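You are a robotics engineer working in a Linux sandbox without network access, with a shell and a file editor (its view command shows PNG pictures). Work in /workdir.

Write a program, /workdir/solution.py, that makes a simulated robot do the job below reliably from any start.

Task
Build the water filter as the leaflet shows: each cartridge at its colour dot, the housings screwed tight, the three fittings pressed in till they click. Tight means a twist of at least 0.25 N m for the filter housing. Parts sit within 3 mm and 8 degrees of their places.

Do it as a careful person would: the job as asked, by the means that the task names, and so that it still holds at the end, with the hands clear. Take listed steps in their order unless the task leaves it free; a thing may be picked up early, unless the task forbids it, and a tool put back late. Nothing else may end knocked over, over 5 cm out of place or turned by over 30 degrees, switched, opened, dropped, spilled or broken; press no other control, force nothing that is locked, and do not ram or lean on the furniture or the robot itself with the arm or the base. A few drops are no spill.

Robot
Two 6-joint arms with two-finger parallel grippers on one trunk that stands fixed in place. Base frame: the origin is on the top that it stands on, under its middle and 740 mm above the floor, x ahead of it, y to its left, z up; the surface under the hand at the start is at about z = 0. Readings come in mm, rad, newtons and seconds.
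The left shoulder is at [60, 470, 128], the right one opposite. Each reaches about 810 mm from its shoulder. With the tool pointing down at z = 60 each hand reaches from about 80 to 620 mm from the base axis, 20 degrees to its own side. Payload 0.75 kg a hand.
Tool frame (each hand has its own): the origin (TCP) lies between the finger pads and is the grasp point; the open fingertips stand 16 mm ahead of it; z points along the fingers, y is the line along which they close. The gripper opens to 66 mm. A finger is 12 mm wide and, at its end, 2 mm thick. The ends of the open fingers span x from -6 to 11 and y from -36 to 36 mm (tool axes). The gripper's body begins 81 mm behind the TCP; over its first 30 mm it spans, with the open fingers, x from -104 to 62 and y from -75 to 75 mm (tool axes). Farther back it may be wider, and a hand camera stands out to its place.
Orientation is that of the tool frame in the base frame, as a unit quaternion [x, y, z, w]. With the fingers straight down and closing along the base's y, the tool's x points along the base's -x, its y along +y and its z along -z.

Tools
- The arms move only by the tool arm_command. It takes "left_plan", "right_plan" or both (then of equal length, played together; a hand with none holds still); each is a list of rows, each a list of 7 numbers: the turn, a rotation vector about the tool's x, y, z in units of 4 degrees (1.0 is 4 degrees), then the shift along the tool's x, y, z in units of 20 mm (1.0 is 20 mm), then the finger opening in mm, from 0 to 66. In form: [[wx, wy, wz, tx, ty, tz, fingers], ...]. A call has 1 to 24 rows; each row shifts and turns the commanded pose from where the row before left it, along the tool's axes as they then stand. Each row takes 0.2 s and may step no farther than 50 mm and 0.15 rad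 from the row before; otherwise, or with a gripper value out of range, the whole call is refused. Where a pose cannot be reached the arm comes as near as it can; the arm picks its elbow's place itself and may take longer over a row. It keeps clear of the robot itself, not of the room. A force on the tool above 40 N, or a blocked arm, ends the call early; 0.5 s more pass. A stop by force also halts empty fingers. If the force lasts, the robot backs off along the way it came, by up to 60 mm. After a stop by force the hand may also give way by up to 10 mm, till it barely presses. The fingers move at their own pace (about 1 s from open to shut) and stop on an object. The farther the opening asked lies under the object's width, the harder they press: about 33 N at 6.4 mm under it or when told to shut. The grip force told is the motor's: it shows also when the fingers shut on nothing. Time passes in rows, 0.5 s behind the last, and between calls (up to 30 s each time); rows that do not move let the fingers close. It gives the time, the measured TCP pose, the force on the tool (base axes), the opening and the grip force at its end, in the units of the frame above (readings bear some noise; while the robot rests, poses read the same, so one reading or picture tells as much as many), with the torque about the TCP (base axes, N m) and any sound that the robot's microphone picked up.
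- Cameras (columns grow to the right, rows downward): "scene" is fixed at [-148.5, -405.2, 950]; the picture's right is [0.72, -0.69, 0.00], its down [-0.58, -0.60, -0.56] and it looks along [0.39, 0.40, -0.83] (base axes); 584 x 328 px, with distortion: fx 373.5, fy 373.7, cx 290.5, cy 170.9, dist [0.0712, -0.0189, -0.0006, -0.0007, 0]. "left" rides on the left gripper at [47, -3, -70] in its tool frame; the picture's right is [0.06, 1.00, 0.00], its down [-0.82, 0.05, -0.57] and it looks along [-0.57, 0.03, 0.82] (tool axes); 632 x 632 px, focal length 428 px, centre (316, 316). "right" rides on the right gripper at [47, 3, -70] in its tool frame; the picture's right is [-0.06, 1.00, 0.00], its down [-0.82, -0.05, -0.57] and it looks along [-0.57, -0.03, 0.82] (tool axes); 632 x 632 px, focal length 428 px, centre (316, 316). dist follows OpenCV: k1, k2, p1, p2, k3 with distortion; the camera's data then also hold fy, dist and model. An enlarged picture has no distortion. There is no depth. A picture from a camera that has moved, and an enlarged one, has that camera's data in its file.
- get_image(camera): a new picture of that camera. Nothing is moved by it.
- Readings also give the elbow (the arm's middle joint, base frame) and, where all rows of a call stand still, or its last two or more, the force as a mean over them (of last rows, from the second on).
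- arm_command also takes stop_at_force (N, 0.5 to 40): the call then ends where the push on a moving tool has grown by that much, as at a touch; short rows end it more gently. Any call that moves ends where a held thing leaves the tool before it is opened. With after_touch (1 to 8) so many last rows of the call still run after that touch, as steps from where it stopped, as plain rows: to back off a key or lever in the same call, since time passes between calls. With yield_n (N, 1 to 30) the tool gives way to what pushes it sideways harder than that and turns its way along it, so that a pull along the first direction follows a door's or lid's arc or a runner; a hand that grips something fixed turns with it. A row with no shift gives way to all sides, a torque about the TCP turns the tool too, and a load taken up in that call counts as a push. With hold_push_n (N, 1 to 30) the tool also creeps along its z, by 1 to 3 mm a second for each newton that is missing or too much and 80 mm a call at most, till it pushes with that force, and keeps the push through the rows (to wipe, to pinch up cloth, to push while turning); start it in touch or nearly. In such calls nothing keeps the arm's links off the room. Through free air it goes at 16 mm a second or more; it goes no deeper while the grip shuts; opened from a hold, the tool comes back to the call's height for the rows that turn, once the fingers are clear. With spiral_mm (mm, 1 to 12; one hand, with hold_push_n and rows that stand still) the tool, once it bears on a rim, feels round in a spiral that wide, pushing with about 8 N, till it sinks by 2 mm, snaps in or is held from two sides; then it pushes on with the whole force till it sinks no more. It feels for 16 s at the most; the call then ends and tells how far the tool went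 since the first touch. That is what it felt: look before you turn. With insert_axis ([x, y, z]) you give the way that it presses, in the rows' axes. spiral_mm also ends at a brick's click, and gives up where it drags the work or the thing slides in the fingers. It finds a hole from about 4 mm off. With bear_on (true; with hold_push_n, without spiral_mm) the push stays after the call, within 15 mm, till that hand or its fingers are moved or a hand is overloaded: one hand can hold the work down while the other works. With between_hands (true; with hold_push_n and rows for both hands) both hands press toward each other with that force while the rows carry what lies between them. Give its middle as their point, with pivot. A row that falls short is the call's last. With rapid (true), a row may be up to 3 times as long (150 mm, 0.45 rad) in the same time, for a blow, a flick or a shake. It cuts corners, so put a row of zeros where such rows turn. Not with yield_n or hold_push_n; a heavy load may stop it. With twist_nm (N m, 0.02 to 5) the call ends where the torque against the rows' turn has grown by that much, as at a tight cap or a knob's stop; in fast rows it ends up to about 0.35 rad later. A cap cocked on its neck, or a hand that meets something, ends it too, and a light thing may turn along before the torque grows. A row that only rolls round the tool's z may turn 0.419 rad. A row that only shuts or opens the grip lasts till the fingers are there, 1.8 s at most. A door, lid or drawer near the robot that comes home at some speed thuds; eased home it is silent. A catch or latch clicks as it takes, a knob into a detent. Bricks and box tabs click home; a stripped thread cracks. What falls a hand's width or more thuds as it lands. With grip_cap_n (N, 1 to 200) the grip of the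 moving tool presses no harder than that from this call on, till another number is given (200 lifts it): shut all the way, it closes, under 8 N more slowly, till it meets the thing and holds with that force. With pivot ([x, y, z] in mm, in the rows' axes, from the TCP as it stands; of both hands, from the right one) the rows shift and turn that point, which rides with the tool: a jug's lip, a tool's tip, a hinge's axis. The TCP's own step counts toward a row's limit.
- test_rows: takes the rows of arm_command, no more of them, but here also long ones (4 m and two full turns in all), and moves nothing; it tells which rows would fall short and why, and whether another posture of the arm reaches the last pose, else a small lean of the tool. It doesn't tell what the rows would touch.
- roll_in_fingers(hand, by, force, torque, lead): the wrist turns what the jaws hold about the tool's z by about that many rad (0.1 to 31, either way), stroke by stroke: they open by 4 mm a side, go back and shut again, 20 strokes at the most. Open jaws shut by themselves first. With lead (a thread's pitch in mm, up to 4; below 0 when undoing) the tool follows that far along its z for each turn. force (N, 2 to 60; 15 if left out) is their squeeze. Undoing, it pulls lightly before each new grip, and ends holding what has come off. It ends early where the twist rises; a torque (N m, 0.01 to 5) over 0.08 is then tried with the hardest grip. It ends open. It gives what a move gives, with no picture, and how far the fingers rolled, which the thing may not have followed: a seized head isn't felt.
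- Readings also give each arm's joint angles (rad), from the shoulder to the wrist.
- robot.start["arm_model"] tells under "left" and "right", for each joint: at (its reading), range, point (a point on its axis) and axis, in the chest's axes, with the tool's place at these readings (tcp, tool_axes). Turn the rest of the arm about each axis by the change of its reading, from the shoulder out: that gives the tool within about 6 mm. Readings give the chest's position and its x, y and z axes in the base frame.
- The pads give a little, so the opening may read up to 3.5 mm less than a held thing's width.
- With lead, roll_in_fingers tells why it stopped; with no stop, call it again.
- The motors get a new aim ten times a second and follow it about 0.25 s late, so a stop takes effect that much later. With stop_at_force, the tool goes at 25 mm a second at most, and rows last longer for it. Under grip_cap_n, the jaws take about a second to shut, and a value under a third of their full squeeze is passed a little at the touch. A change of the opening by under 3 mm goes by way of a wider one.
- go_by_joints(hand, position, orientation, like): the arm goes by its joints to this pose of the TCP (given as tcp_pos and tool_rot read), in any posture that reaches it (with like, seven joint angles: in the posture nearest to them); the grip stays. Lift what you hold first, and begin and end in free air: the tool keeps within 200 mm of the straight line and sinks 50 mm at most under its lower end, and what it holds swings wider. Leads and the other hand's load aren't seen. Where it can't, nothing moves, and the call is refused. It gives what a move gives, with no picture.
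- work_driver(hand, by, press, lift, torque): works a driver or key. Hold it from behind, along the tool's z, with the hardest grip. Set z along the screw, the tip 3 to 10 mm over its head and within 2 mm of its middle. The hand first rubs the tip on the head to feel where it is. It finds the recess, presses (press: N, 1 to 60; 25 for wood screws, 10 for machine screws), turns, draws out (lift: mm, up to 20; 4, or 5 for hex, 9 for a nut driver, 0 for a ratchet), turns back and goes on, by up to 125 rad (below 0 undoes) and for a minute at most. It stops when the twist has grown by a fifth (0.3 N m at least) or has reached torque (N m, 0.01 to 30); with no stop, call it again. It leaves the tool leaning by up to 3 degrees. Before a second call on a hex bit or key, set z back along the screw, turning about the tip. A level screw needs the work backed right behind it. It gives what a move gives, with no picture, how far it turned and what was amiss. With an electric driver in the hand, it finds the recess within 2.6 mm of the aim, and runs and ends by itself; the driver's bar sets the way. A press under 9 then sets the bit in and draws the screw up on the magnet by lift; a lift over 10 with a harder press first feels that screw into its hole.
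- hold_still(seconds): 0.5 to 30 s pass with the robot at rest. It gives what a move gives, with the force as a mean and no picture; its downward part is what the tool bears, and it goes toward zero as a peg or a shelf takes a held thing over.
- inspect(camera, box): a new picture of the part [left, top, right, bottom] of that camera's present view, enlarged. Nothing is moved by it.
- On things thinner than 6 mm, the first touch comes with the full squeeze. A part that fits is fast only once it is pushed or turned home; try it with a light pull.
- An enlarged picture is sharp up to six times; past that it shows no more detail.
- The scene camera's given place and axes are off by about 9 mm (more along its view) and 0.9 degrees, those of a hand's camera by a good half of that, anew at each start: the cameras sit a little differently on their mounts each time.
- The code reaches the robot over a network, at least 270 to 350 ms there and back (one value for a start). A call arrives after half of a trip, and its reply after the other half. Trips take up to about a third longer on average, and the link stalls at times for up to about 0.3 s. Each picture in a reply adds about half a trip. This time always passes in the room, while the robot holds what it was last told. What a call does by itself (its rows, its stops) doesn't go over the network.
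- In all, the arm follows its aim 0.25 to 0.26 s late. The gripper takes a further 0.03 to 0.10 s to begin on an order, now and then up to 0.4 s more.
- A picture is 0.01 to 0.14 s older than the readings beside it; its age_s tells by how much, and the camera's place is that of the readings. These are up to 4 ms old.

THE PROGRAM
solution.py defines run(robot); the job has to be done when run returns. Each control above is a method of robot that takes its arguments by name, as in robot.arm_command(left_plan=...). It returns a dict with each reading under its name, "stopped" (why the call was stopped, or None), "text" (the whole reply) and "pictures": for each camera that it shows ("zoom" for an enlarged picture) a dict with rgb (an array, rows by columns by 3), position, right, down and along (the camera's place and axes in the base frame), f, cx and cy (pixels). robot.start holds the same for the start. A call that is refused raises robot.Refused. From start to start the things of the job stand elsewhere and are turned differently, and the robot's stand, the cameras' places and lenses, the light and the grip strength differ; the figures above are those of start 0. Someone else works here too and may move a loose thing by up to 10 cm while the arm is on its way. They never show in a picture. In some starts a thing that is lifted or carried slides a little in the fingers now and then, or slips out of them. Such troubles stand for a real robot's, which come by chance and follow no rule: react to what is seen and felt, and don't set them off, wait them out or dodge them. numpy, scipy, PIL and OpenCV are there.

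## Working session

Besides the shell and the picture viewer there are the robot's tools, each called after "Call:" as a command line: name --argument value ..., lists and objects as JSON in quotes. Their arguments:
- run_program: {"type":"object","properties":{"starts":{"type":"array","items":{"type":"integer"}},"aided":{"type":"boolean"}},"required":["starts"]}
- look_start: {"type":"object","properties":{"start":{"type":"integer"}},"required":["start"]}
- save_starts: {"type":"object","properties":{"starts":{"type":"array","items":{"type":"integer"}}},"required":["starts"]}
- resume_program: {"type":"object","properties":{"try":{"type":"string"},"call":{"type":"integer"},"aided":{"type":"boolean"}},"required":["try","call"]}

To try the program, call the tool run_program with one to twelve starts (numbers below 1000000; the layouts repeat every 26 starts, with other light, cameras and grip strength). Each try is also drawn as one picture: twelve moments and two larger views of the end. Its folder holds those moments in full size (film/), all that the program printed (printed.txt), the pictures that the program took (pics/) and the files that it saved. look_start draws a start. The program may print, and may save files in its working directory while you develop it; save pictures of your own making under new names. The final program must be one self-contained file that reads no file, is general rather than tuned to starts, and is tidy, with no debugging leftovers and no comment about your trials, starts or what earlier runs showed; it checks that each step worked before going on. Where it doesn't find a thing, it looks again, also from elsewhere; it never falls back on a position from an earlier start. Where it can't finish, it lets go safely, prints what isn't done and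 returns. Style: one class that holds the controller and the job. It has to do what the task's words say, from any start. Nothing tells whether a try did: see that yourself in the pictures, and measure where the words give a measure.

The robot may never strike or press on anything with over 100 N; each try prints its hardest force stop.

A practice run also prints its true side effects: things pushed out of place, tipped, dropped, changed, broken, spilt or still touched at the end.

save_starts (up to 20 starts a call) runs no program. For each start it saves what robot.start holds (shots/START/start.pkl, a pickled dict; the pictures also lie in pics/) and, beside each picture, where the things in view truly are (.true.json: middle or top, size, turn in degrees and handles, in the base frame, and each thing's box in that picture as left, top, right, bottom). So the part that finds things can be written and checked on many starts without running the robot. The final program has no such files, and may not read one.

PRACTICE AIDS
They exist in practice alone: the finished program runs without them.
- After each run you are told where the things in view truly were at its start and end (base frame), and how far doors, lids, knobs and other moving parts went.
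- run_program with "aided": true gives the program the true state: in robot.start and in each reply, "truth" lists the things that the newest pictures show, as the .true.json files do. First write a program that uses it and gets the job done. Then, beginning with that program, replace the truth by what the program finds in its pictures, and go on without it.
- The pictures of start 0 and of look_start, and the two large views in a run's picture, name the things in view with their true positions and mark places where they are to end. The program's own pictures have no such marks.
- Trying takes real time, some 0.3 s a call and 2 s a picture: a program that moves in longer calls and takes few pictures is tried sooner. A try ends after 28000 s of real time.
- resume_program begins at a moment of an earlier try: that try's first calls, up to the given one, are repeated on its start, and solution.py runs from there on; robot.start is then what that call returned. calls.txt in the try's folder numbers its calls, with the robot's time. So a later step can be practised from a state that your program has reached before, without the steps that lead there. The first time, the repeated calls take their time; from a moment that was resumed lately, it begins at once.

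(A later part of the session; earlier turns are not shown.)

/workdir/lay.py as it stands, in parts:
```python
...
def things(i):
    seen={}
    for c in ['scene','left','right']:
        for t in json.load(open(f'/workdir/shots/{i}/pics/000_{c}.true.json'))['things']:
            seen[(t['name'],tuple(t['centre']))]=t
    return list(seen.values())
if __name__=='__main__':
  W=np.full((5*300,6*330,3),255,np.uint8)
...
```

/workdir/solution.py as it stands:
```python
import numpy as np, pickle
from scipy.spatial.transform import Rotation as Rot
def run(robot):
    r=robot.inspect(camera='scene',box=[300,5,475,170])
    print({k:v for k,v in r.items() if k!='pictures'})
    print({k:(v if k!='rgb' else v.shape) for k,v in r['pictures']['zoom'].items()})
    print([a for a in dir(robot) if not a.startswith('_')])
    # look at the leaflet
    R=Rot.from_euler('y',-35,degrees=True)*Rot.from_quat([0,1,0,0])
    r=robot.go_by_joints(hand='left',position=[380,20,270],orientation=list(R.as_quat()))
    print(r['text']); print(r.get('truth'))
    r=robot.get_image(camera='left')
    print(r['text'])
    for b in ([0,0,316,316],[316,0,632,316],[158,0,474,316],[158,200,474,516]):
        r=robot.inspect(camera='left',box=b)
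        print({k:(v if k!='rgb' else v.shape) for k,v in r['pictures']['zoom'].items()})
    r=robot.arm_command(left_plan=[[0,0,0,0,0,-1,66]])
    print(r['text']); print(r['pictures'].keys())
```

View /workdir/tmp/a.png

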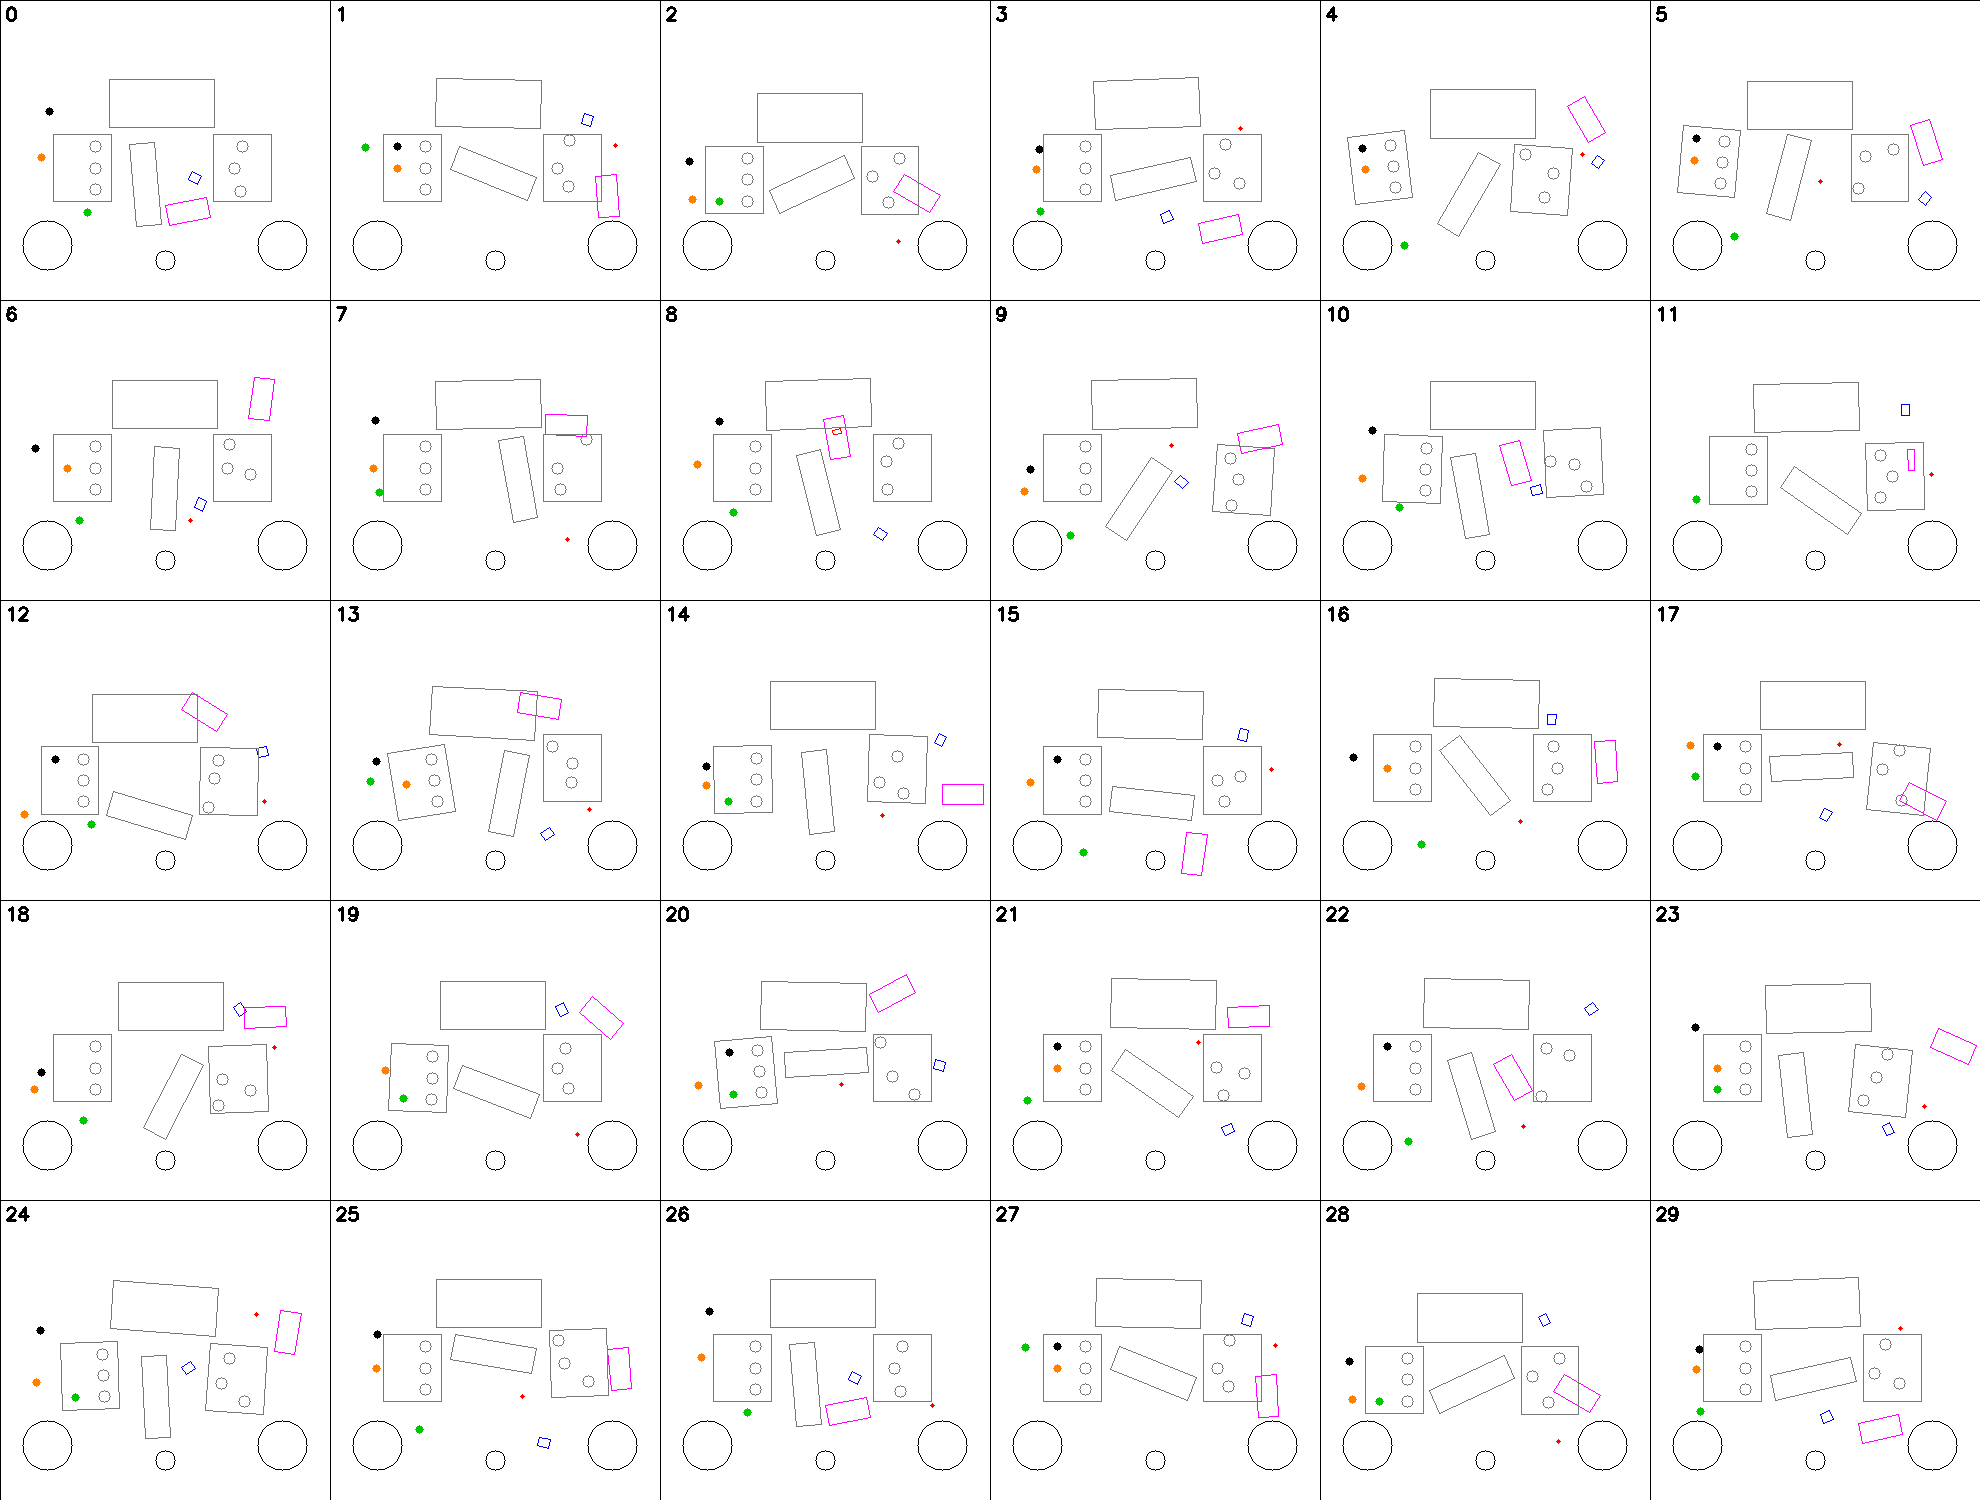

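```bash
cd /workdir; mkdir -p dev
cat > dev/k0.py <<'E'
import numpy as np, pickle, time
from scipy.spatial.transform import Rotation as Rot
SIDE={'left':-1.0,'right':1.0}
L1=np.hypot(59.55,300.); A1=np.arctan2(59.55,300.); L2=300.; L3=199.8
def rx(a): c,s=np.cos(a),np.sin(a); return np.array([[1,0,0],[0,c,-s],[0,s,c]])
def ry(a): c,s=np.cos(a),np.sin(a); return np.array([[c,0,s],[0,1,0],[-s,0,c]])
def rz(a): c,s=np.cos(a),np.sin(a); return np.array([[c,-s,0],[s,c,0],[0,0,1]])
def pose(R=np.eye(3),p=(0,0,0)):
    T=np.eye(4); T[:3,:3]=R; T[:3,3]=p; return T
def inv(T): return pose(T[:3,:3].T,-T[:3,:3].T@T[:3,3])
def rv(R): return Rot.from_matrix(R).as_rotvec()
def ex(v): return Rot.from_rotvec(v).as_matrix()
DOWN=np.diag([-1.,1,-1])
def fk(h,q):
    s=SIDE[h]; R=rz(s*q[0]); p=np.array([60,-470*s,128.])
    p=p+R@ry(q[1]+A1)@[0,0,L1]; R=R@ry(q[1]+q[2]); p=p+R@[0,0,L2]
    R=R@rz(s*q[3])@ry(q[4])@rz(s*q[5]); return pose(R,p+R@[0,0,L3])
def ik(h,T,flip=False):
    s=SIDE[h]; w=T[:3,3]-L3*T[:3,2]-[60,-470*s,128.]
    az=np.arctan2(w[1],w[0]); r=np.hypot(w[0],w[1]); d=np.hypot(r,w[2])
    c=(d*d-L1*L1-L2*L2)/(2*L1*L2)
    if abs(c)>1: return None
    b=np.arccos(c); q1=np.arctan2(r,w[2])-np.arctan2(L2*np.sin(b),L1+L2*c)-A1; q2=b+A1
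    M=(rz(az)@ry(q1+q2)).T@T[:3,:3]; f=-1 if flip else 1
    return np.array([s*az,q1,q2,s*np.arctan2(f*M[1,2],f*M[0,2]),f*np.arccos(np.clip(M[2,2],-1,1)),s*np.arctan2(f*M[2,1],-f*M[2,0])])
def getq(r,h): return np.array(r[h+'_joint angles'])[[0,1,3,4,5,6]]
def getT(r,h): return pose(Rot.from_quat(r[h+'_tool_rot']).as_matrix(),r[h+'_tcp_pos'])
def camT(p):
    M=np.array([p['right'],p['down'],p['along']]).T; u,_,v=np.linalg.svd(M); return pose(u@v,p['position'])
class Rig:
    def __init__(s,robot):
        s.robot=robot; s.r=robot.start; s.log=[]
        s.cmd={h:getT(s.r,h) for h in SIDE}; s.grip={h:66 for h in SIDE}; s.n=0
    def call(s,name,**k):
        t=time.time(); r=getattr(s.robot,name)(**k); s.n+=1
        if 'left_tcp_pos' in r: s.r=r
        s.log.append(dict(n=s.n,name=name,args=k,cmd={h:s.cmd[h].copy() for h in SIDE},dt=time.time()-t,last={a:b for a,b in s.r.items() if a!='pictures'},
            r={a:b for a,b in r.items() if a!='pictures'},pics={c:{a:b for a,b in p.items() if a!='rgb'} for c,p in r.get('pictures',{}).items()}))
        return r
    def save(s): pickle.dump(s.log,open('log.pkl','wb'))
    def goj(s,h,T):
        q=ik(h,T); k={} if q is None else dict(like=[q[0],q[1],0,*q[2:]])
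        old=s.cmd[h]; s.cmd[h]=T.copy()
        try: return s.call('go_by_joints',hand=h,position=list(T[:3,3]),orientation=list(Rot.from_matrix(T[:3,:3]).as_quat()),**k)
        except s.robot.Refused as e: s.cmd[h]=old; print('refused',e)
    def rows(s,h,Ts,g=None,step=30,turn=.12):
        out=[]; C=s.cmd[h]
        if g is not None: s.grip[h]=g
        for T in Ts:
            w=rv(C[:3,:3].T@T[:3,:3]); d=T[:3,3]-C[:3,3]; n=max(1,int(np.ceil(max(np.linalg.norm(w)/turn,np.linalg.norm(d)/step)))); C0=C
            for i in range(1,n+1):
                N=pose(C0[:3,:3]@ex(w*i/n),C0[:3,3]+d*i/n); D=inv(C)@N
                out.append([*(rv(D[:3,:3])/np.radians(4)),*(D[:3,3]/20),s.grip[h]]); C=N
        s.cmd[h]=C; return [[float(x) for x in r] for r in out]
    def lin(s,h,T,g=None,step=30,turn=.12,wait=0,**k):
        R=s.rows(h,T if isinstance(T,list) else [T],g,step,turn); R+=[[0]*6+[s.grip[h]]]*wait
        for i in range(0,len(R),24):
            r=s.call('arm_command',**{h+'_plan':R[i:i+24]},**k)
            if r['stopped']: print('STOP',r['stopped']); break
        return r
    def pic(s,h): return s.call('get_image',camera=h)['pictures'][h]
    def zoom(s,h,P,rad):
        C=getT(s.r,h)@MOUNT[h]; c=(inv(C)@[*P,1])[:3]; u=316+428.4*c[:2]/c[2]; w=max(53,428.4*rad/c[2])
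        u=np.clip(u,w,632-w)
        return s.call('inspect',camera=h,box=[int(u[0]-w),int(u[1]-w),int(u[0]+w),int(u[1]+w)])
MOUNT={'left':camT(dict(position=[47,-3,-70],right=[.06,1,0],down=[-.82,.05,-.57],along=[-.57,.03,.82])),
       'right':camT(dict(position=[47,3,-70],right=[-.06,1,0],down=[-.82,-.05,-.57],along=[-.57,-.03,.82]))}
def extra(r):
    return ' | '.join(l for l in r['text'].split('\n') if not l.startswith(('left_','right_','chest','left joints','right joints')))
E
python3 - <<'E'
import sys; sys.path.insert(0,'/workdir/dev')
from k0 import *
np.set_printoptions(precision=4,suppress=True)
for h in SIDE:
  M=[]
  for i in range(32):
    d=pickle.load(open(f'/workdir/shots/{i}/start.pkl','rb')); m=d['arm_model'][h]
    q=np.array(m['at'])[[0,1,3,4,5,6]]; T=fk(h,q)
    if i<3: print(T[:3,3]-m['tcp']-[0,0,128],rv(T[:3,:3].T@np.array(m['tool_axes']).T),ik(h,T)-q, T[:3,3]-d[h+'_tcp_pos'])
    X=inv(T)@camT(d['pictures'][h]); M.append([*X[:3,3],*rv(X[:3,:3])])
  print(np.mean(M,0),np.std(M,0)); print(ex(np.mean(M,0)[3:]))
E
cat > dev/e1.py <<'E'
def run(robot):
    g=Rig(robot); h='left'
    try:
        print(g.call('test_rows',left_plan=[[0,0,0,-30,0,0,66]])['text'])
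        print(g.call('test_rows',left_plan=[[0,0,0,0,0,0,66]])['text'])
        print(g.call('test_rows',left_plan=[[0,0,80,0,0,0,66]])['text'])
        g.lin(h,g.cmd[h]); 
        T0=pose(DOWN,[280,100,180]); g.goj(h,T0)
        for i in range(4): g.call('hold_still',seconds=.5)
        for ax in range(3):
            for d in list(range(2,17,2))+list(range(14,-17,-2))+list(range(-14,1,2)):
                T=T0.copy(); T[ax,3]+=d; g.lin(h,T)
        for ax in range(3):
            for d in list(range(1,5))+list(range(3,-5,-1))+list(range(-3,1)):
                g.lin(h,T0@pose(ex(np.eye(3)[ax]*d*.012)))
    finally: g.save()
E
cat dev/k0.py dev/e1.py > solution.py
```

```text
[-0.085  -0.0474 -0.1695] [ 0.0001 -0.0008 -0.0009] [-0.  0. -0.  0.  0. -0.] [ 0.015  -0.1474 -0.1695]
[-0.0288  0.0308 -0.0844] [ 0.0001 -0.0009 -0.0008] [ 0. -0.  0. -0. -0.  0.] [ 0.0712  0.0308 -0.0844]
[-0.1314  0.0295 -0.0957] [ 0.     -0.0007 -0.0008] [ 0. -0.  0.  0.  0.  0.] [-0.1314  0.0295  0.0043]
[ 47.1943  -2.6859 -70.7944  -0.4905  -0.4616   1.4583] [1.0278 1.1823 0.1616 0.001  0.0012 0.001 ]
[[ 0.061  -0.8164 -0.5742]
 [ 0.9981  0.05    0.035 ]
 [ 0.0002 -0.5753  0.8179]]
[-0.0769 -0.0496 -0.1307] [-0.0001 -0.0009  0.0008] [ 0.  0.  0.  0. -0.  0.] [-0.0769 -0.2496 -0.2307]
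[-0.0882  0.0028 -0.1012] [-0.     -0.0008  0.0007] [ 0.  0. -0. -0.  0.  0.] [-0.0882  0.0028 -0.1012]
[-0.0485  0.0087 -0.0833] [ 0.0001 -0.0007  0.0007] [-0.  0.  0. -0. -0. -0.] [-0.0485 -0.0913 -0.1833]
[ 47.1511   2.827  -70.2395  -0.4691  -0.4984   1.5747] [0.7161 0.6663 0.1376 0.0011 0.0013 0.0008]
[[-0.0602 -0.8165 -0.5742]
 [ 0.9982 -0.0492 -0.0347]
 [ 0.0001 -0.5753  0.818 ]]
```

Call:
run_program --starts '[0,26]' --aided true

```text
start 0: the program ran to its end; ended at 156 s after 153 calls; force stops 0; side effects: none; picture: runs/004_start0/film.png
truly, at the start (base frame, mm): water filter base middle [303.0, 78.0, 26.0], turned 5.0 degrees; housing seal middle [283.0, 277.0, 31.0], turned -90.0 degrees; orange filter cartridge middle [412.0, 496.0, 50.0], turned 147.0 degrees; housing seal middle [368.0, 277.0, 31.0], turned -90.0 degrees; black filter cartridge middle [593.0, 461.0, 50.0], turned 16.0 degrees; housing seal middle [453.0, 277.0, 31.0], turned -90.0 degrees; green filter cartridge middle [192.0, 309.0, 50.0], turned -112.0 degrees; filter housing middle [274.0, -300.0, 80.0], turned -136.0 degrees; filter housing middle [365.0, -277.0, 80.0], turned -71.0 degrees; filter housing middle [456.0, -311.0, 80.0], turned 105.0 degrees; inlet elbow middle [329.0, -119.0, 8.0], turned 63.0 degrees; filter spout middle [194.0, -92.0, 10.0], turned 101.0 degrees; housing board middle [368.0, -310.0, 10.0], turned -90.0 degrees; cartridge board middle [368.0, 330.0, 14.0], turned -90.0 degrees; water filter leaflet middle [627.0, 11.0, 133.0], turned -90.0 degrees
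truly, at the end (base frame, mm): water filter base middle [303.0, 78.0, 26.0], turned 5.0 degrees; housing seal middle [283.0, 277.0, 31.0], turned -90.0 degrees; housing seal middle [368.0, 277.0, 31.0], turned -90.0 degrees; black filter cartridge middle [593.0, 461.0, 50.0], turned 16.0 degrees; housing seal middle [453.0, 277.0, 31.0], turned -90.0 degrees; green filter cartridge middle [192.0, 309.0, 50.0], turned -112.0 degrees; filter housing middle [274.0, -300.0, 80.0], turned -136.0 degrees; filter housing middle [365.0, -277.0, 80.0], turned -71.0 degrees; filter housing middle [456.0, -311.0, 80.0], turned 105.0 degrees; inlet elbow middle [329.0, -119.0, 8.0], turned 63.0 degrees; filter spout middle [194.0, -92.0, 10.0], turned 101.0 degrees; drain stopper middle [221.0, -431.0, 16.0], turned -126.0 degrees; housing board middle [368.0, -310.0, 10.0], turned -90.0 degrees; cartridge board middle [368.0, 330.0, 14.0], turned -90.0 degrees; water filter leaflet middle [627.0, 11.0, 133.0], turned -90.0 degrees
left hand would fall short: row 1 (row 1: joint 5 at its end (1 is at the shoulder); short by 483.0 mm and 0.0 rad; no clear posture reaches the last pose from here)
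every row is in reach
left hand would fall short: row 1 (row 1: joint 6 at its end (1 is at the shoulder); short by 2.0 mm and 1.623 rad; another posture of the arm reaches the last pose)

start 26: the program ran to its end; ended at 168 s after 153 calls; force stops 0; side effects: none; picture: runs/004_start26/film.png
truly, at the start (base frame, mm): water filter base middle [303.0, 78.0, 26.0], turned 5.0 degrees; housing seal middle [283.0, 277.0, 31.0], turned -90.0 degrees; orange filter cartridge middle [412.0, 495.0, 50.0], turned 147.0 degrees; housing seal middle [368.0, 277.0, 31.0], turned -90.0 degrees; black filter cartridge middle [593.0, 461.0, 50.0], turned 16.0 degrees; housing seal middle [453.0, 277.0, 31.0], turned -90.0 degrees; green filter cartridge middle [192.0, 309.0, 50.0], turned -112.0 degrees; filter housing middle [274.0, -300.0, 80.0], turned -136.0 degrees; filter housing middle [365.0, -277.0, 80.0], turned -71.0 degrees; filter housing middle [456.0, -311.0, 80.0], turned 105.0 degrees; inlet elbow middle [329.0, -119.0, 8.0], turned 63.0 degrees; filter spout middle [194.0, -92.0, 10.0], turned 101.0 degrees; drain stopper middle [220.0, -431.0, 16.0], turned -126.0 degrees; housing board middle [368.0, -310.0, 10.0], turned -90.0 degrees; cartridge board middle [368.0, 330.0, 14.0], turned -90.0 degrees; water filter leaflet middle [627.0, 10.0, 133.0], turned -90.0 degrees
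truly, at the end (base frame, mm): water filter base middle [303.0, 78.0, 26.0], turned 5.0 degrees; housing seal middle [283.0, 277.0, 31.0], turned -90.0 degrees; orange filter cartridge middle [412.0, 495.0, 50.0], turned 147.0 degrees; housing seal middle [368.0, 277.0, 31.0], turned -90.0 degrees; black filter cartridge middle [593.0, 461.0, 50.0], turned 16.0 degrees; housing seal middle [453.0, 277.0, 31.0], turned -90.0 degrees; green filter cartridge middle [192.0, 309.0, 50.0], turned -112.0 degrees; filter housing middle [274.0, -300.0, 80.0], turned -136.0 degrees; filter housing middle [365.0, -277.0, 80.0], turned -71.0 degrees; filter housing middle [456.0, -311.0, 80.0], turned 105.0 degrees; inlet elbow middle [329.0, -119.0, 8.0], turned 63.0 degrees; filter spout middle [194.0, -92.0, 10.0], turned 101.0 degrees; drain stopper middle [220.0, -431.0, 16.0], turned -126.0 degrees; housing board middle [368.0, -310.0, 10.0], turned -90.0 degrees; cartridge board middle [368.0, 330.0, 14.0], turned -90.0 degrees; water filter leaflet middle [627.0, 10.0, 133.0], turned -90.0 degrees
left hand would fall short: row 1 (row 1: the arm is stretched; short by 488.0 mm and 0.0 rad; no clear posture reaches the last pose from here)
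every row is in reach
left hand would fall short: row 1 (row 1: joint 6 at its end (1 is at the shoulder); short by 1.0 mm and 1.606 rad; another posture of the arm reaches the last pose)
```

```bash
ls /workdir/runs /workdir/runs/*26
```

```text
/workdir/runs:
003_start0
004_start0
004_start26

/workdir/runs/004_start26:
calls.txt
film
film.png
log.pkl
pics
printed.txt
solution.py
```

```bash
cd /workdir; python3 -c "import matplotlib" ; python3 - <<'E'
import sys; sys.path.insert(0,'/workdir/dev')
from k0 import *
np.set_printoptions(precision=1,suppress=True,linewidth=200)
for run in ['004_start0']:
  L=pickle.load(open(f'/workdir/runs/{run}/log.pkl','rb')); h='left'
  print(np.mean([e['dt'] for e in L]))
  for e in L[3:9]+L[9:105:2]+L[105::2]:
    r=e['r']; T=getT(r,h); C=e['cmd'][h]
    print(e['n'],C[:3,3],T[:3,3]-C[:3,3],(ik(h,T)-ik(h,C))*1000,np.array(r[h+'_contact_force']))
E
```

```text
0.7428411034976735
4 [323.  144.9 265.3] [ 0.7 -0.4 -0.2] [-0.6  0.6 -0.2 -0.3 -3.2 -0.6] [-0.1 -1.   0.8]
5 [280. 100. 180.] [ 0.7  0.9 -3.1] [-1.8  3.8  4.9 -1.4 -2.5 -7.7] [0.3 0.1 0.9]
6 [280. 100. 180.] [ 0.   0.7 -3.7] [-1.3  5.9  3.8  1.   0.2 -7.4] [0.2 0.3 1.5]
7 [280. 100. 180.] [ 0.   0.7 -4. ] [-1.3  6.   4.7  1.  -0.8 -7.4] [0.1 0.1 0.5]
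8 [280. 100. 180.] [-0.1  0.8 -4.2] [-0.8  6.8  4.3  0.   0.6 -6.8] [0.3 0.2 0.9]
9 [280. 100. 180.] [-0.3  1.  -4.6] [-0.6  6.   6.8  0.  -1.1 -6.6] [-0.3 -0.2  1.4]
10 [282. 100. 180.] [-1.9  0.6 -5.4] [ 3.1  4.6 11.5  0.  -4.4 -2.9] [-0.3 -0.2  0.5]
12 [286. 100. 180.] [-4.6  1.1 -7.1] [ 7.2  2.6 20.2  1.3 -5.6  1.1] [-0.8  2.3 -1.5]
14 [290. 100. 180.] [-4.2  1.3 -8.2] [ 5.8  4.8 20.5  1.8 -5.4  1.7] [-2.6  2.4 -0.5]
16 [294. 100. 180.] [-4.7  1.9 -8.1] [ 6.   1.9 24.4  1.7 -6.4  1.9] [-2.6  2.2 -2.6]
18 [294. 100. 180.] [-2.2  1.7 -8.6] [ 1.5  7.3 18.1  1.6 -5.5 -2.7] [-0.6  0.9 -0.8]
20 [290. 100. 180.] [ 1.8  1.6 -8.7] [ -6.2  15.2   7.    1.6  -2.3 -10.3] [ 1.  -0.5  1.3]
22 [286. 100. 180.] [  2.8   2.  -11.8] [-9.3 20.8  9.4  3.  -4.7 -9.6] [ 2.5 -2.7  0.5]
24 [282. 100. 180.] [  3.2   1.1 -12.6] [-9.  27.5  2.4  2.8 -0.1 -9.2] [ 2.6 -3.8  0.6]
26 [278. 100. 180.] [  3.4   0.6 -13.1] [ -8.9  29.5   1.4   3.   -1.1 -11.2] [ 1.8 -3.2  0.2]
28 [274. 100. 180.] [  2.7   0.2 -13.6] [-6.5 28.8  4.2  1.7 -4.2 -6.6] [ 2.1 -2.8  0.7]
30 [270. 100. 180.] [  2.8   1.2 -13.3] [-8.  25.9  7.7  1.8 -4.8 -8.2] [ 1.9 -3.3  0. ]
32 [266. 100. 180.] [  3.    1.8 -13.7] [-8.8 25.7  9.4  1.1 -4.7 -8.9] [ 3.1 -3.   0.1]
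34 [266. 100. 180.] [  0.    1.  -13.5] [-1.7 23.  12.7  1.3 -5.2 -3.9] [ 1.7 -2.  -0.7]
36 [270. 100. 180.] [ -3.7   0.9 -12.8] [ 6.  16.7 19.2  1.2 -5.5  1.9] [-1.3  1.5 -1.4]
38 [274. 100. 180.] [-4.4  0.6 -9.8] [ 7.6  9.  20.1  1.5 -7.5  3.4] [-0.6  1.6 -1.5]
40 [278. 100. 180.] [-3.8  1.1 -8.1] [ 6.1  5.8 18.9  0.6 -5.8  2. ] [-1.4  2.6 -1.5]
42 [280. 102. 180.] [-2.9 -0.1 -7.8] [ 4.9 11.5  9.7  2.1 -1.3 -1.3] [-1.1  1.6 -0.2]
44 [280. 106. 180.] [ -2.3  -2.  -10.4] [ 6.2 22.3  3.1  1.7 -1.   0.1] [ 0.9 -4.   0.8]
46 [280. 110. 180.] [ -2.5  -2.5 -13. ] [ 6.7 28.2  3.6  3.  -2.   0.4] [ 2.6 -5.5  0.6]
48 [280. 114. 180.] [ -2.   -2.2 -12.8] [ 5.5 28.2  3.4  2.8 -1.7  1.2] [ 1.9 -3.8  0.7]
50 [280. 114. 180.] [ -1.8  -0.1 -12.7] [ 2.5 22.4 11.3  2.7 -3.8 -1.8] [ 0.6 -0.6 -0.6]
52 [280. 110. 180.] [-0.9  2.7 -9.7] [-2.2 10.8 17.4  1.4 -3.8 -6.4] [-0.6  3.  -1.4]
54 [280. 106. 180.] [ 0.4  4.4 -7.8] [-7.1  4.2 20.3  1.9 -4.6 -7.3] [-1.4  3.3 -1.3]
56 [280. 102. 180.] [ 1.3  3.9 -8.7] [-8.2  7.5 18.5  1.9 -6.1 -8.4] [-2.9  3.6 -1.4]
58 [280.  98. 180.] [ 0.8  4.3 -8.5] [-7.6  5.1 21.1  2.  -6.4 -9.8] [-2.   3.  -1.4]
60 [280.  94. 180.] [ 0.7  4.7 -8.4] [ -7.9   3.5  23.1   2.1  -6.7 -10.1] [-1.4  2.8 -1.4]
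62 [280.  90. 180.] [ 0.6  5.  -8.4] [-7.5  3.5 23.1  1.2 -5.  -7.6] [-1.8  3.8 -0.6]
64 [280.  86. 180.] [ 1.5  4.6 -8.5] [-9.2  4.9 21.3  2.3 -6.3 -9.4] [-1.   2.8 -0.8]
66 [280.  86. 180.] [ 1.6  2.9 -8.6] [-7.  11.6 11.8  1.3 -1.7 -7.1] [-0.6  1.  -1.1]
68 [280.  90. 180.] [  1.1  -0.5 -10.4] [-2.5 23.7 -0.1  2.   0.7 -2.7] [ 1.7 -3.1  1.5]
70 [280.  94. 180.] [ -1.2  -0.6 -13.4] [ 2.  26.1  6.9  2.4 -1.4 -0.3] [ 2.3 -3.5 -0.1]
72 [280.  98. 180.] [ -2.3  -2.  -13.2] [ 5.8 28.3  3.2  2.4  0.   1.6] [ 2.4 -3.7  1.2]
74 [280. 100. 182.] [ -1.8  -1.3 -14.9] [ 3.8 29.5  7.5  2.9 -2.6 -2.5] [ 1.  -1.6 -0.4]
76 [280. 100. 186.] [ -2.7   0.5 -17.4] [ 4.1 27.2 19.3  1.6 -6.  -0.1] [ 0.1  0.3 -1.2]
78 [280. 100. 190.] [ -2.9   0.9 -18.1] [ 4.  25.2 24.5  1.6 -9.3 -0.1] [ 0.5  0.  -1.8]
80 [280. 100. 194.] [ -2.6   0.6 -17.1] [ 3.8 25.7 20.5  1.6 -5.7 -0.3] [ 0.  -0.6 -1.5]
82 [280. 100. 194.] [ -2.1   0.3 -14.5] [ 3.4 24.8 12.9  0.9 -0.  -0.6] [-0.1 -1.1 -1.1]
84 [280. 100. 190.] [ -1.2  -1.1 -12.4] [ 2.5 23.1  8.2  2.5 -4.2 -1.6] [ 1.6 -2.8  1.5]
86 [280. 100. 186.] [ -0.9  -1.4 -11.1] [ 2.6 22.6  4.5  1.8 -2.8 -1.5] [ 2.3 -3.5  0.8]
88 [280. 100. 182.] [-0.9 -1.3 -9.3] [ 2.5 22.1 -0.7  1.8  3.  -1.7] [ 1.3 -1.9  1.3]
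90 [280. 100. 178.] [-0.9 -1.  -9.4] [ 2.5 19.6  3.2  1.1 -1.2 -1.7] [ 1.8 -2.7  1. ]
92 [280. 100. 174.] [-1.1 -0.7 -8.8] [ 2.5 18.5  2.9  1.1  0.3 -1.6] [ 0.2 -3.2  0.5]
94 [280. 100. 170.] [-1.  -0.2 -8.4] [ 1.3 16.1  5.   2.1 -1.2 -3. ] [ 0.2 -2.4  0.6]
96 [280. 100. 166.] [-1.1 -0.5 -7. ] [ 2.1 14.5  2.6  1.5  0.1 -0.1] [ 0.7 -1.3  0. ]
98 [280. 100. 166.] [-1.3  0.2 -9.5] [ 1.4 15.2 10.   2.2 -5.3 -0.9] [ 0.4 -0.8  0.2]
100 [280. 100. 170.] [ -2.2   2.2 -13.1] [ 0.3 16.  21.   3.2 -7.3 -2.1] [-0.7 -0.3 -0.5]
102 [280. 100. 174.] [ -2.4   2.7 -14.8] [ 1.1 16.9 25.5  1.2 -9.2 -1.1] [ 0.1  1.  -1.7]
104 [280. 100. 178.] [ -2.1   2.1 -14.1] [-0.1 17.8 21.8  3.9 -7.  -2.5] [-0.4  1.2 -1.4]
106 [280. 100. 180.] [ -1.5  -0.3 -13.6] [ 3.6 25.3  9.1 -0.6 -2.2 -0.4] [ 1.5 -3.2  0.8]
108 [280. 100. 180.] [ -2.7  -1.7 -12.9] [ 8.3 28.3  2.4 -1.9  3.2  4.2] [ 1.8 -3.8  1.3]
110 [280. 100. 180.] [ -1.7   0.2 -13.3] [ 1.9 24.9  8.7  2.6  0.8 -2.7] [ 0.8 -1.9 -0.7]
112 [280. 100. 180.] [ -1.    3.6 -11.2] [-3.4 10.2 22.9  2.4 -6.  -7.8] [-1.   1.7 -1. ]
114 [280. 100. 180.] [ 0.5  4.1 -7.6] [-8.1  4.4 19.3  4.7 -4.5 -6.4] [-1.1  3.1 -0.8]
116 [280. 100. 180.] [ 0.5  4.3 -8.1] [-8.6  5.7 19.3  5.5 -3.2 -2.8] [-1.   3.6 -1. ]
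118 [280. 100. 180.] [-0.1  2.1 -8.3] [-2.7 14.3  7.6  0.9  4.1 -0.6] [-0.4  1.5  0.5]
120 [280. 100. 180.] [ -0.4  -0.5 -12.7] [ 2.3 26.8  4.  -2.1  0.5  4.6] [ 2.6 -2.9  0.2]
122 [280. 100. 180.] [ -1.6  -0.9 -12.7] [ 6.6 26.3  4.6 -5.   0.9  4.9] [ 0.4 -2.  -0.5]
124 [280. 100. 180.] [ -3.9   1.1 -12.3] [ 6.3 15.  19.9  0.2 -4.6  1.7] [-2.   1.7 -1.7]
126 [280. 100. 180.] [ -2.6   1.6 -10.5] [ 2.4 16.  12.6  1.7  3.  -2.1] [-1.2  2.6  0.4]
128 [280. 100. 180.] [  2.2   1.  -11.4] [-7.4 24.4  3.1  3.8  0.7 -7.8] [ 2.3 -2.5  1.2]
130 [280. 100. 180.] [  2.4   0.3 -13.3] [-7.9 28.2  3.9  6.  -3.  -4.3] [ 2.5 -2.9  0.3]
132 [280. 100. 180.] [  2.3   0.3 -13.7] [-6.9 30.4  1.9  4.3 -0.  -8.9] [ 2.7 -3.   0.3]
134 [280. 100. 180.] [ -1.2   1.8 -13. ] [ 0.  21.4 12.8  0.7  0.9  4.5] [-0.3  1.1 -1.1]
136 [280. 100. 180.] [ -3.6   1.7 -12.4] [ 5.7 13.4 22.4 -1.  -6.2  8. ] [-0.9  0.2 -1.9]
138 [280. 100. 180.] [-3.4  0.7 -8.3] [ 6.7 10.1 13.4 -1.6 -1.2  8.9] [-1.5  1.5  0.4]
140 [280. 100. 180.] [-3.4  0.9 -7.8] [ 5.4  8.8 13.5  0.8 -0.7  1.3] [-0.8 -0.1 -0.4]
142 [280. 100. 180.] [-2.5  1.4 -7.9] [ 4.3  9.4 13.  -2.1 -0.2 -7.5] [-0.4  1.   0.1]
144 [280. 100. 180.] [-3.5  1.1 -7.9] [  4.2  10.7  11.2   3.3   3.5 -10.1] [-2.3  2.9  0. ]
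146 [280. 100. 180.] [-2.9  1.6 -8. ] [ 4.3 10.1 12.4 -0.8  2.5 -9.6] [-0.8  0.9  0.2]
148 [280. 100. 180.] [-2.7  1.1 -8. ] [ 4.7 10.  12.5 -1.3 -0.2 -7.2] [-1.4  1.6 -0.3]
150 [280. 100. 180.] [-2.5  0.7 -8.1] [ 4.2 10.4 12.2 -0.1 -2.   6.2] [-0.4 -0.1 -0.8]
152 [280. 100. 180.] [-2.2  0.8 -8.1] [ 4.4  9.9 12.9 -2.1 -3.2  8.6] [-0.4  0.8  0.5]Traceback (most recent call last):
  File "<string>", line 1, in <module>
    import matplotlib
ModuleNotFoundError: No module named 'matplotlib'
```

```bash
cd /workdir; cat >> dev/k0.py <<'E'
LO=np.array([-3.05,-1.81,.035,-3.05,-1.83,-3.05]); HI=np.array([3.05,1.22,3.1,3.05,2.19,3.05])
def ok(h,T):
    q=ik(h,T); return q is not None and np.all(q>LO+.03) and np.all(q<HI-.03) and q[2]>.35
def view(h,P,d,yaw,tilt=0,roll=0,v=-.25):
    R=rz(np.radians(yaw))@ry(np.radians(tilt))@rx(np.radians(roll))@DOWN
    c=MOUNT[h]@[0,v*d,d,1]; return pose(R,np.array(P)-R@c[:3])
def tr(r,name): return [t for t in r['truth'] if name in t['name']]
E
cat > dev/e2.py <<'E'
def run(robot):
    g=Rig(robot)
    def shot(h,P,d,yaw,tilt=0,roll=0,z=None,full=True):
        T=view(h,P,d,yaw,tilt,roll)
        if not ok(h,T): print('no',h,P,d,yaw,tilt); return
        U=g.cmd[h].copy(); U[2,3]=max(U[2,3],190); V=T.copy(); V[2,3]=max(V[2,3],190)
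        g.lin(h,[U,V,T],wait=3,turn=.14,step=40)
        if full: g.pic(h)
        for Q,rad in (z or []): g.zoom(h,Q,rad)
    try:
        h='left'
        g.goj('right',pose(DOWN,[330,-470,250]))
        for gp in (50,35,20,8,0,66):
            g.lin(h,g.cmd[h],g=gp); g.pic(h)
        B=[303,78,30]
        for yaw,tilt,roll,d in [(0,0,0,280),(-90,0,0,280),(-90,20,0,270),(-135,10,0,280),(-180,20,0,260),(45,20,0,260),(90,20,0,260),(-90,-25,0,280),(-45,-30,0,280),(0,0,-25,280),(-90,-50,0,250)]:
            shot(h,B,d,yaw,tilt,roll)
        for P in ([303,78,40],[160,65,40],[447,90,40]): g.zoom(h,P,55)
        shot(h,B,170,-60,20,z=[([303,78,40],45)])
        shot(h,[368,277,30],200,-30,20,z=[([368,277,30],50)])
        shot(h,[368,277,30],220,0,-25,z=[([368,277,30],50)])
        shot(h,[412,496,80],240,0,0,z=[([412,496,60],70)])
        shot(h,[593,461,80],260,0,-30,z=[([593,461,50],70)])
        shot(h,[400,400,0],400,0,0)
        h='right'
        for gp in (35,20,0,66):
            g.lin(h,g.cmd[h],g=gp); g.pic(h)
        for yaw,tilt,roll,d in [(90,0,0,280),(45,0,0,280),(135,0,0,280),(90,-25,0,280),(0,0,25,280),(180,0,-25,280)]:
            shot(h,B,d,yaw,tilt,roll)
        P=[329,-119,8]
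        shot(h,P,260,63,20,z=[(P,35)]); shot(h,P,260,153,0,z=[(P,35)]); shot(h,P,260,-27,0,z=[(P,35)]); shot(h,P,260,-110,0,z=[(P,35)])
        P=[194,-92,10]
        shot(h,P,250,10,20,z=[(P,100)]);shot(h,P,250,100,0,z=[(P,100)])
        P=[365,-277,80]
        shot(h,P,260,30,-10,z=[(P,90)]);shot(h,[365,-277,140],180,30,20,z=[([365,-277,140],50)]); shot(h,[456,-311,80],300,20,-30,z=[([456,-311,80],80)])
        P=[220,-431,16]
        shot(h,P,280,0,30,z=[(P,35)]);shot(h,P,300,150,-15,z=[(P,35)])
        shot(h,[400,-400,0],400,0,0)
    finally: g.save()
E
cat dev/k0.py dev/e2.py > solution.py
```

```text
(no output)
```

Call:
run_program --starts '[0]' --aided true

```text
start 0: the program crashed; ended at 65 s after 49 calls; force stops 0; side effects: none; picture: runs/005_start0/film.png
truly, at the start (base frame, mm): water filter base middle [303.0, 78.0, 26.0], turned 5.0 degrees; housing seal middle [283.0, 277.0, 31.0], turned -90.0 degrees; orange filter cartridge middle [412.0, 496.0, 50.0], turned 147.0 degrees; housing seal middle [368.0, 277.0, 31.0], turned -90.0 degrees; black filter cartridge middle [593.0, 461.0, 50.0], turned 16.0 degrees; housing seal middle [453.0, 277.0, 31.0], turned -90.0 degrees; green filter cartridge middle [192.0, 309.0, 50.0], turned -112.0 degrees; filter housing middle [274.0, -300.0, 80.0], turned -136.0 degrees; filter housing middle [365.0, -277.0, 80.0], turned -71.0 degrees; filter housing middle [456.0, -311.0, 80.0], turned 105.0 degrees; inlet elbow middle [329.0, -119.0, 8.0], turned 63.0 degrees; filter spout middle [194.0, -92.0, 10.0], turned 101.0 degrees; housing board middle [368.0, -310.0, 10.0], turned -90.0 degrees; cartridge board middle [368.0, 330.0, 14.0], turned -90.0 degrees; water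 filter leaflet middle [627.0, 11.0, 133.0], turned -90.0 degrees
truly, at the end (base frame, mm): water filter base middle [303.0, 78.0, 26.0], turned 5.0 degrees; housing seal middle [283.0, 277.0, 31.0], turned -90.0 degrees; orange filter cartridge middle [412.0, 496.0, 50.0], turned 147.0 degrees; green filter cartridge middle [192.0, 309.0, 50.0], turned -112.0 degrees; filter housing middle [274.0, -300.0, 80.0], turned -136.0 degrees; filter housing middle [365.0, -277.0, 80.0], turned -71.0 degrees; filter housing middle [456.0, -311.0, 80.0], turned 105.0 degrees; inlet elbow middle [329.0, -119.0, 8.0], turned 63.0 degrees; filter spout middle [194.0, -92.0, 10.0], turned 101.0 degrees; drain stopper middle [221.0, -431.0, 16.0], turned -126.0 degrees; housing board middle [368.0, -310.0, 10.0], turned -90.0 degrees
no left [303, 78, 30] 270 -90 20
STOP stopped in row 12 (left hand): the arm was blocked (upper arm on something outside); the commanded pose is now the measured one
Traceback (most recent call last):
  File "solution.py", line 98, in run
    shot(h,[412,496,80],240,0,0,z=[([412,496,60],70)])
    ~~~~^^^^^^^^^^^^^^^^^^^^^^^^^^^^^^^^^^^^^^^^^^^^^^
  File "solution.py", line 85, in shot
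    for Q,rad in (z or []): g.zoom(h,Q,rad)
                            ~~~~~~^^^^^^^^^
  File "solution.py", line 65, in zoom
    return s.call('inspect',camera=h,box=[int(u[0]-w),int(u[1]-w),int(u[0]+w),int(u[1]+w)])
           ~~~~~~^^^^^^^^^^^^^^^^^^^^^^^^^^^^^^^^^^^^^^^^^^^^^^^^^^^^^^^^^^^^^^^^^^^^^^^^^^
  File "solution.py", line 35, in call
    t=time.time(); r=getattr(s.robot,name)(**k); s.n+=1
                     ~~~~~~~~~~~~~~~~~~~~~^^^^^
Refused: -876 is not a number from 0 to 632
```

```bash
cd /workdir; cat > sheet.py <<'E'
#!/usr/bin/env python3
"""sheet.py out cols size files..."""
import sys,cv2,numpy as np,os
def sheet(ims,out='/workdir/tmp/a.png',cols=4,size=400,names=None):
    rows=-(-len(ims)//cols); W=np.zeros((rows*size,cols*size,3),np.uint8)
    for j,im in enumerate(ims):
        n=names[j] if names else (os.path.basename(im)[:-4] if isinstance(im,str) else str(j))
        if isinstance(im,str): im=cv2.imread(im)
        if im.ndim==2: im=cv2.cvtColor(im,cv2.COLOR_GRAY2BGR)
        s=size/max(im.shape[:2]); im=cv2.resize(im,None,fx=s,fy=s,interpolation=cv2.INTER_AREA if s<1 else cv2.INTER_CUBIC)[:size,:size]
        cv2.putText(im,n,(3,14),0,.45,(0,255,255),1); W[j//cols*size:j//cols*size+im.shape[0],j%cols*size:j%cols*size+im.shape[1]]=im
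    cv2.imwrite(out,W)
if __name__=='__main__': sheet(sys.argv[3:],cols=int(sys.argv[1]),size=int(sys.argv[2]))
E
python3 sheet.py 8 240 runs/005_start0/pics/*_{left,right}.png; ls runs/005_start0/pics/*zoom.png | wc -l
```

```text
6
```

View /workdir/tmp/a.png

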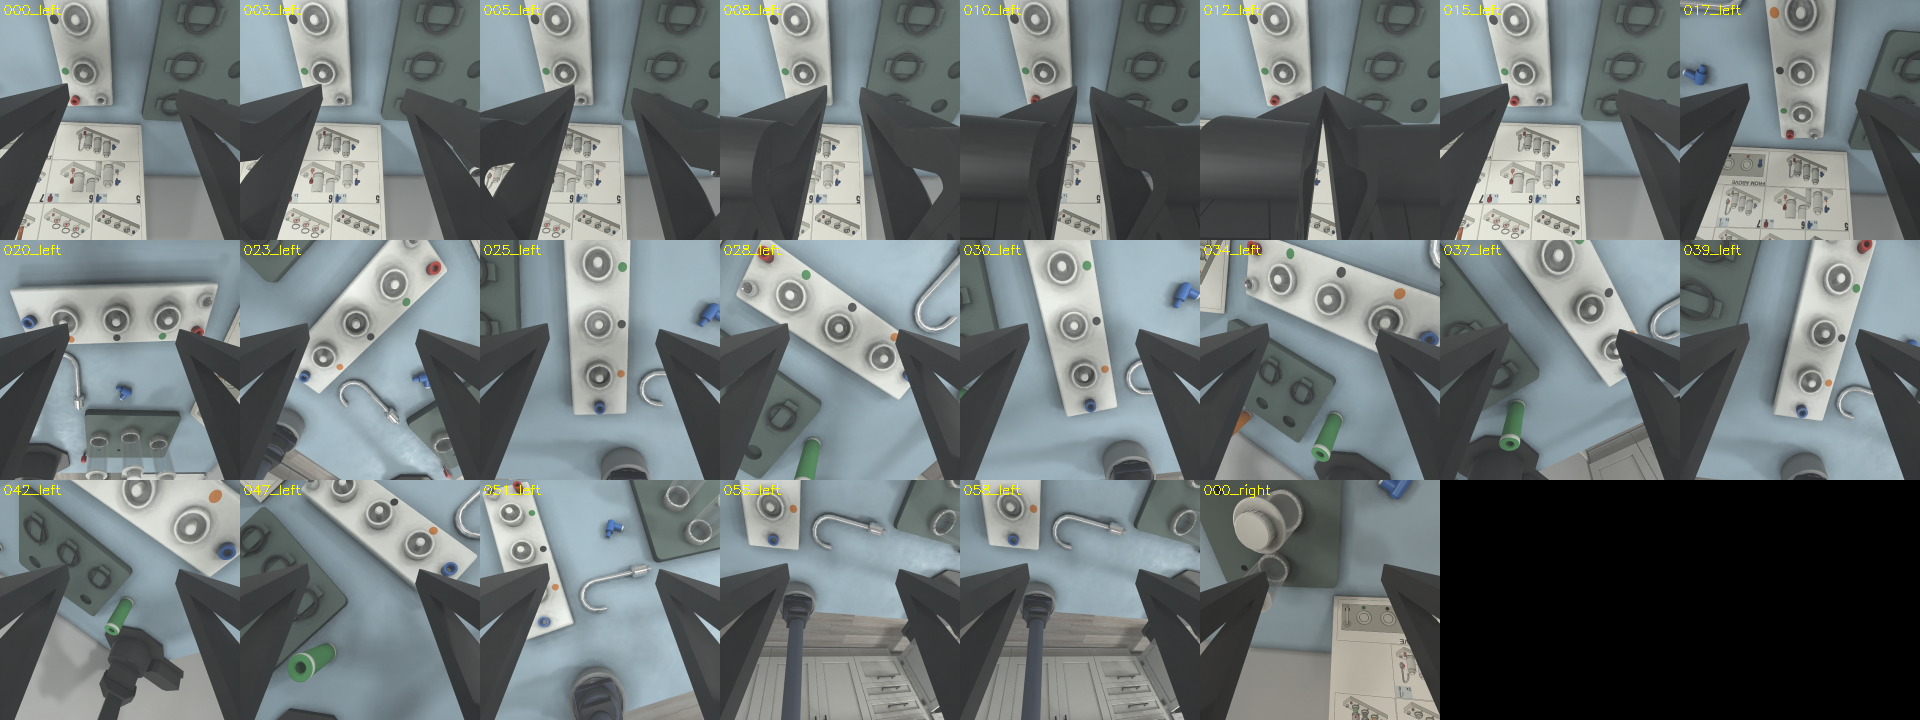

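```bash
cd /workdir; cat >> dev/k0.py <<'E'
def jpath(h,A,B,step=40,turn=.14):
    a,b=ik(h,A),ik(h,B); n=1
    while True:
        P=[fk(h,a+(b-a)*i/n) for i in range(n+1)]
        if all(np.linalg.norm(P[i+1][:3,3]-P[i][:3,3])<step and np.linalg.norm(rv(P[i][:3,:3].T@P[i+1][:3,:3]))<turn for i in range(n)): return P[1:]
        n+=1
def over(g,h,T,z=190,wait=3):
    U=g.cmd[h].copy(); U[2,3]=max(U[2,3],z); V=T.copy(); V[2,3]=max(V[2,3],z)
    while not ok(h,U) and U[2,3]>g.cmd[h][2,3]: U[2,3]-=5
    while not ok(h,V) and V[2,3]>T[2,3]: V[2,3]-=5
    return g.lin(h,[U]+jpath(h,U,V)+[T],wait=wait,turn=.145,step=42)
E
python3 - <<'E'
s=open('/workdir/dev/e2.py').read()
a=s.index("        U=g.cmd[h].copy()"); b=s.index("        if full")
s=s[:a]+"        over(g,h,T)\n"+s[b:]
s=s.replace("        for P in ([303,78,40],[160","        shot(h,B,300,-90,-25)\n        for P in ([303,78,40],[160").replace("(50,35,20,8,0,66)","(35,0,66)")
open('/workdir/dev/e2.py','w').write(s)
E
cat dev/k0.py dev/e2.py > solution.py
```

```text
(no output)
```

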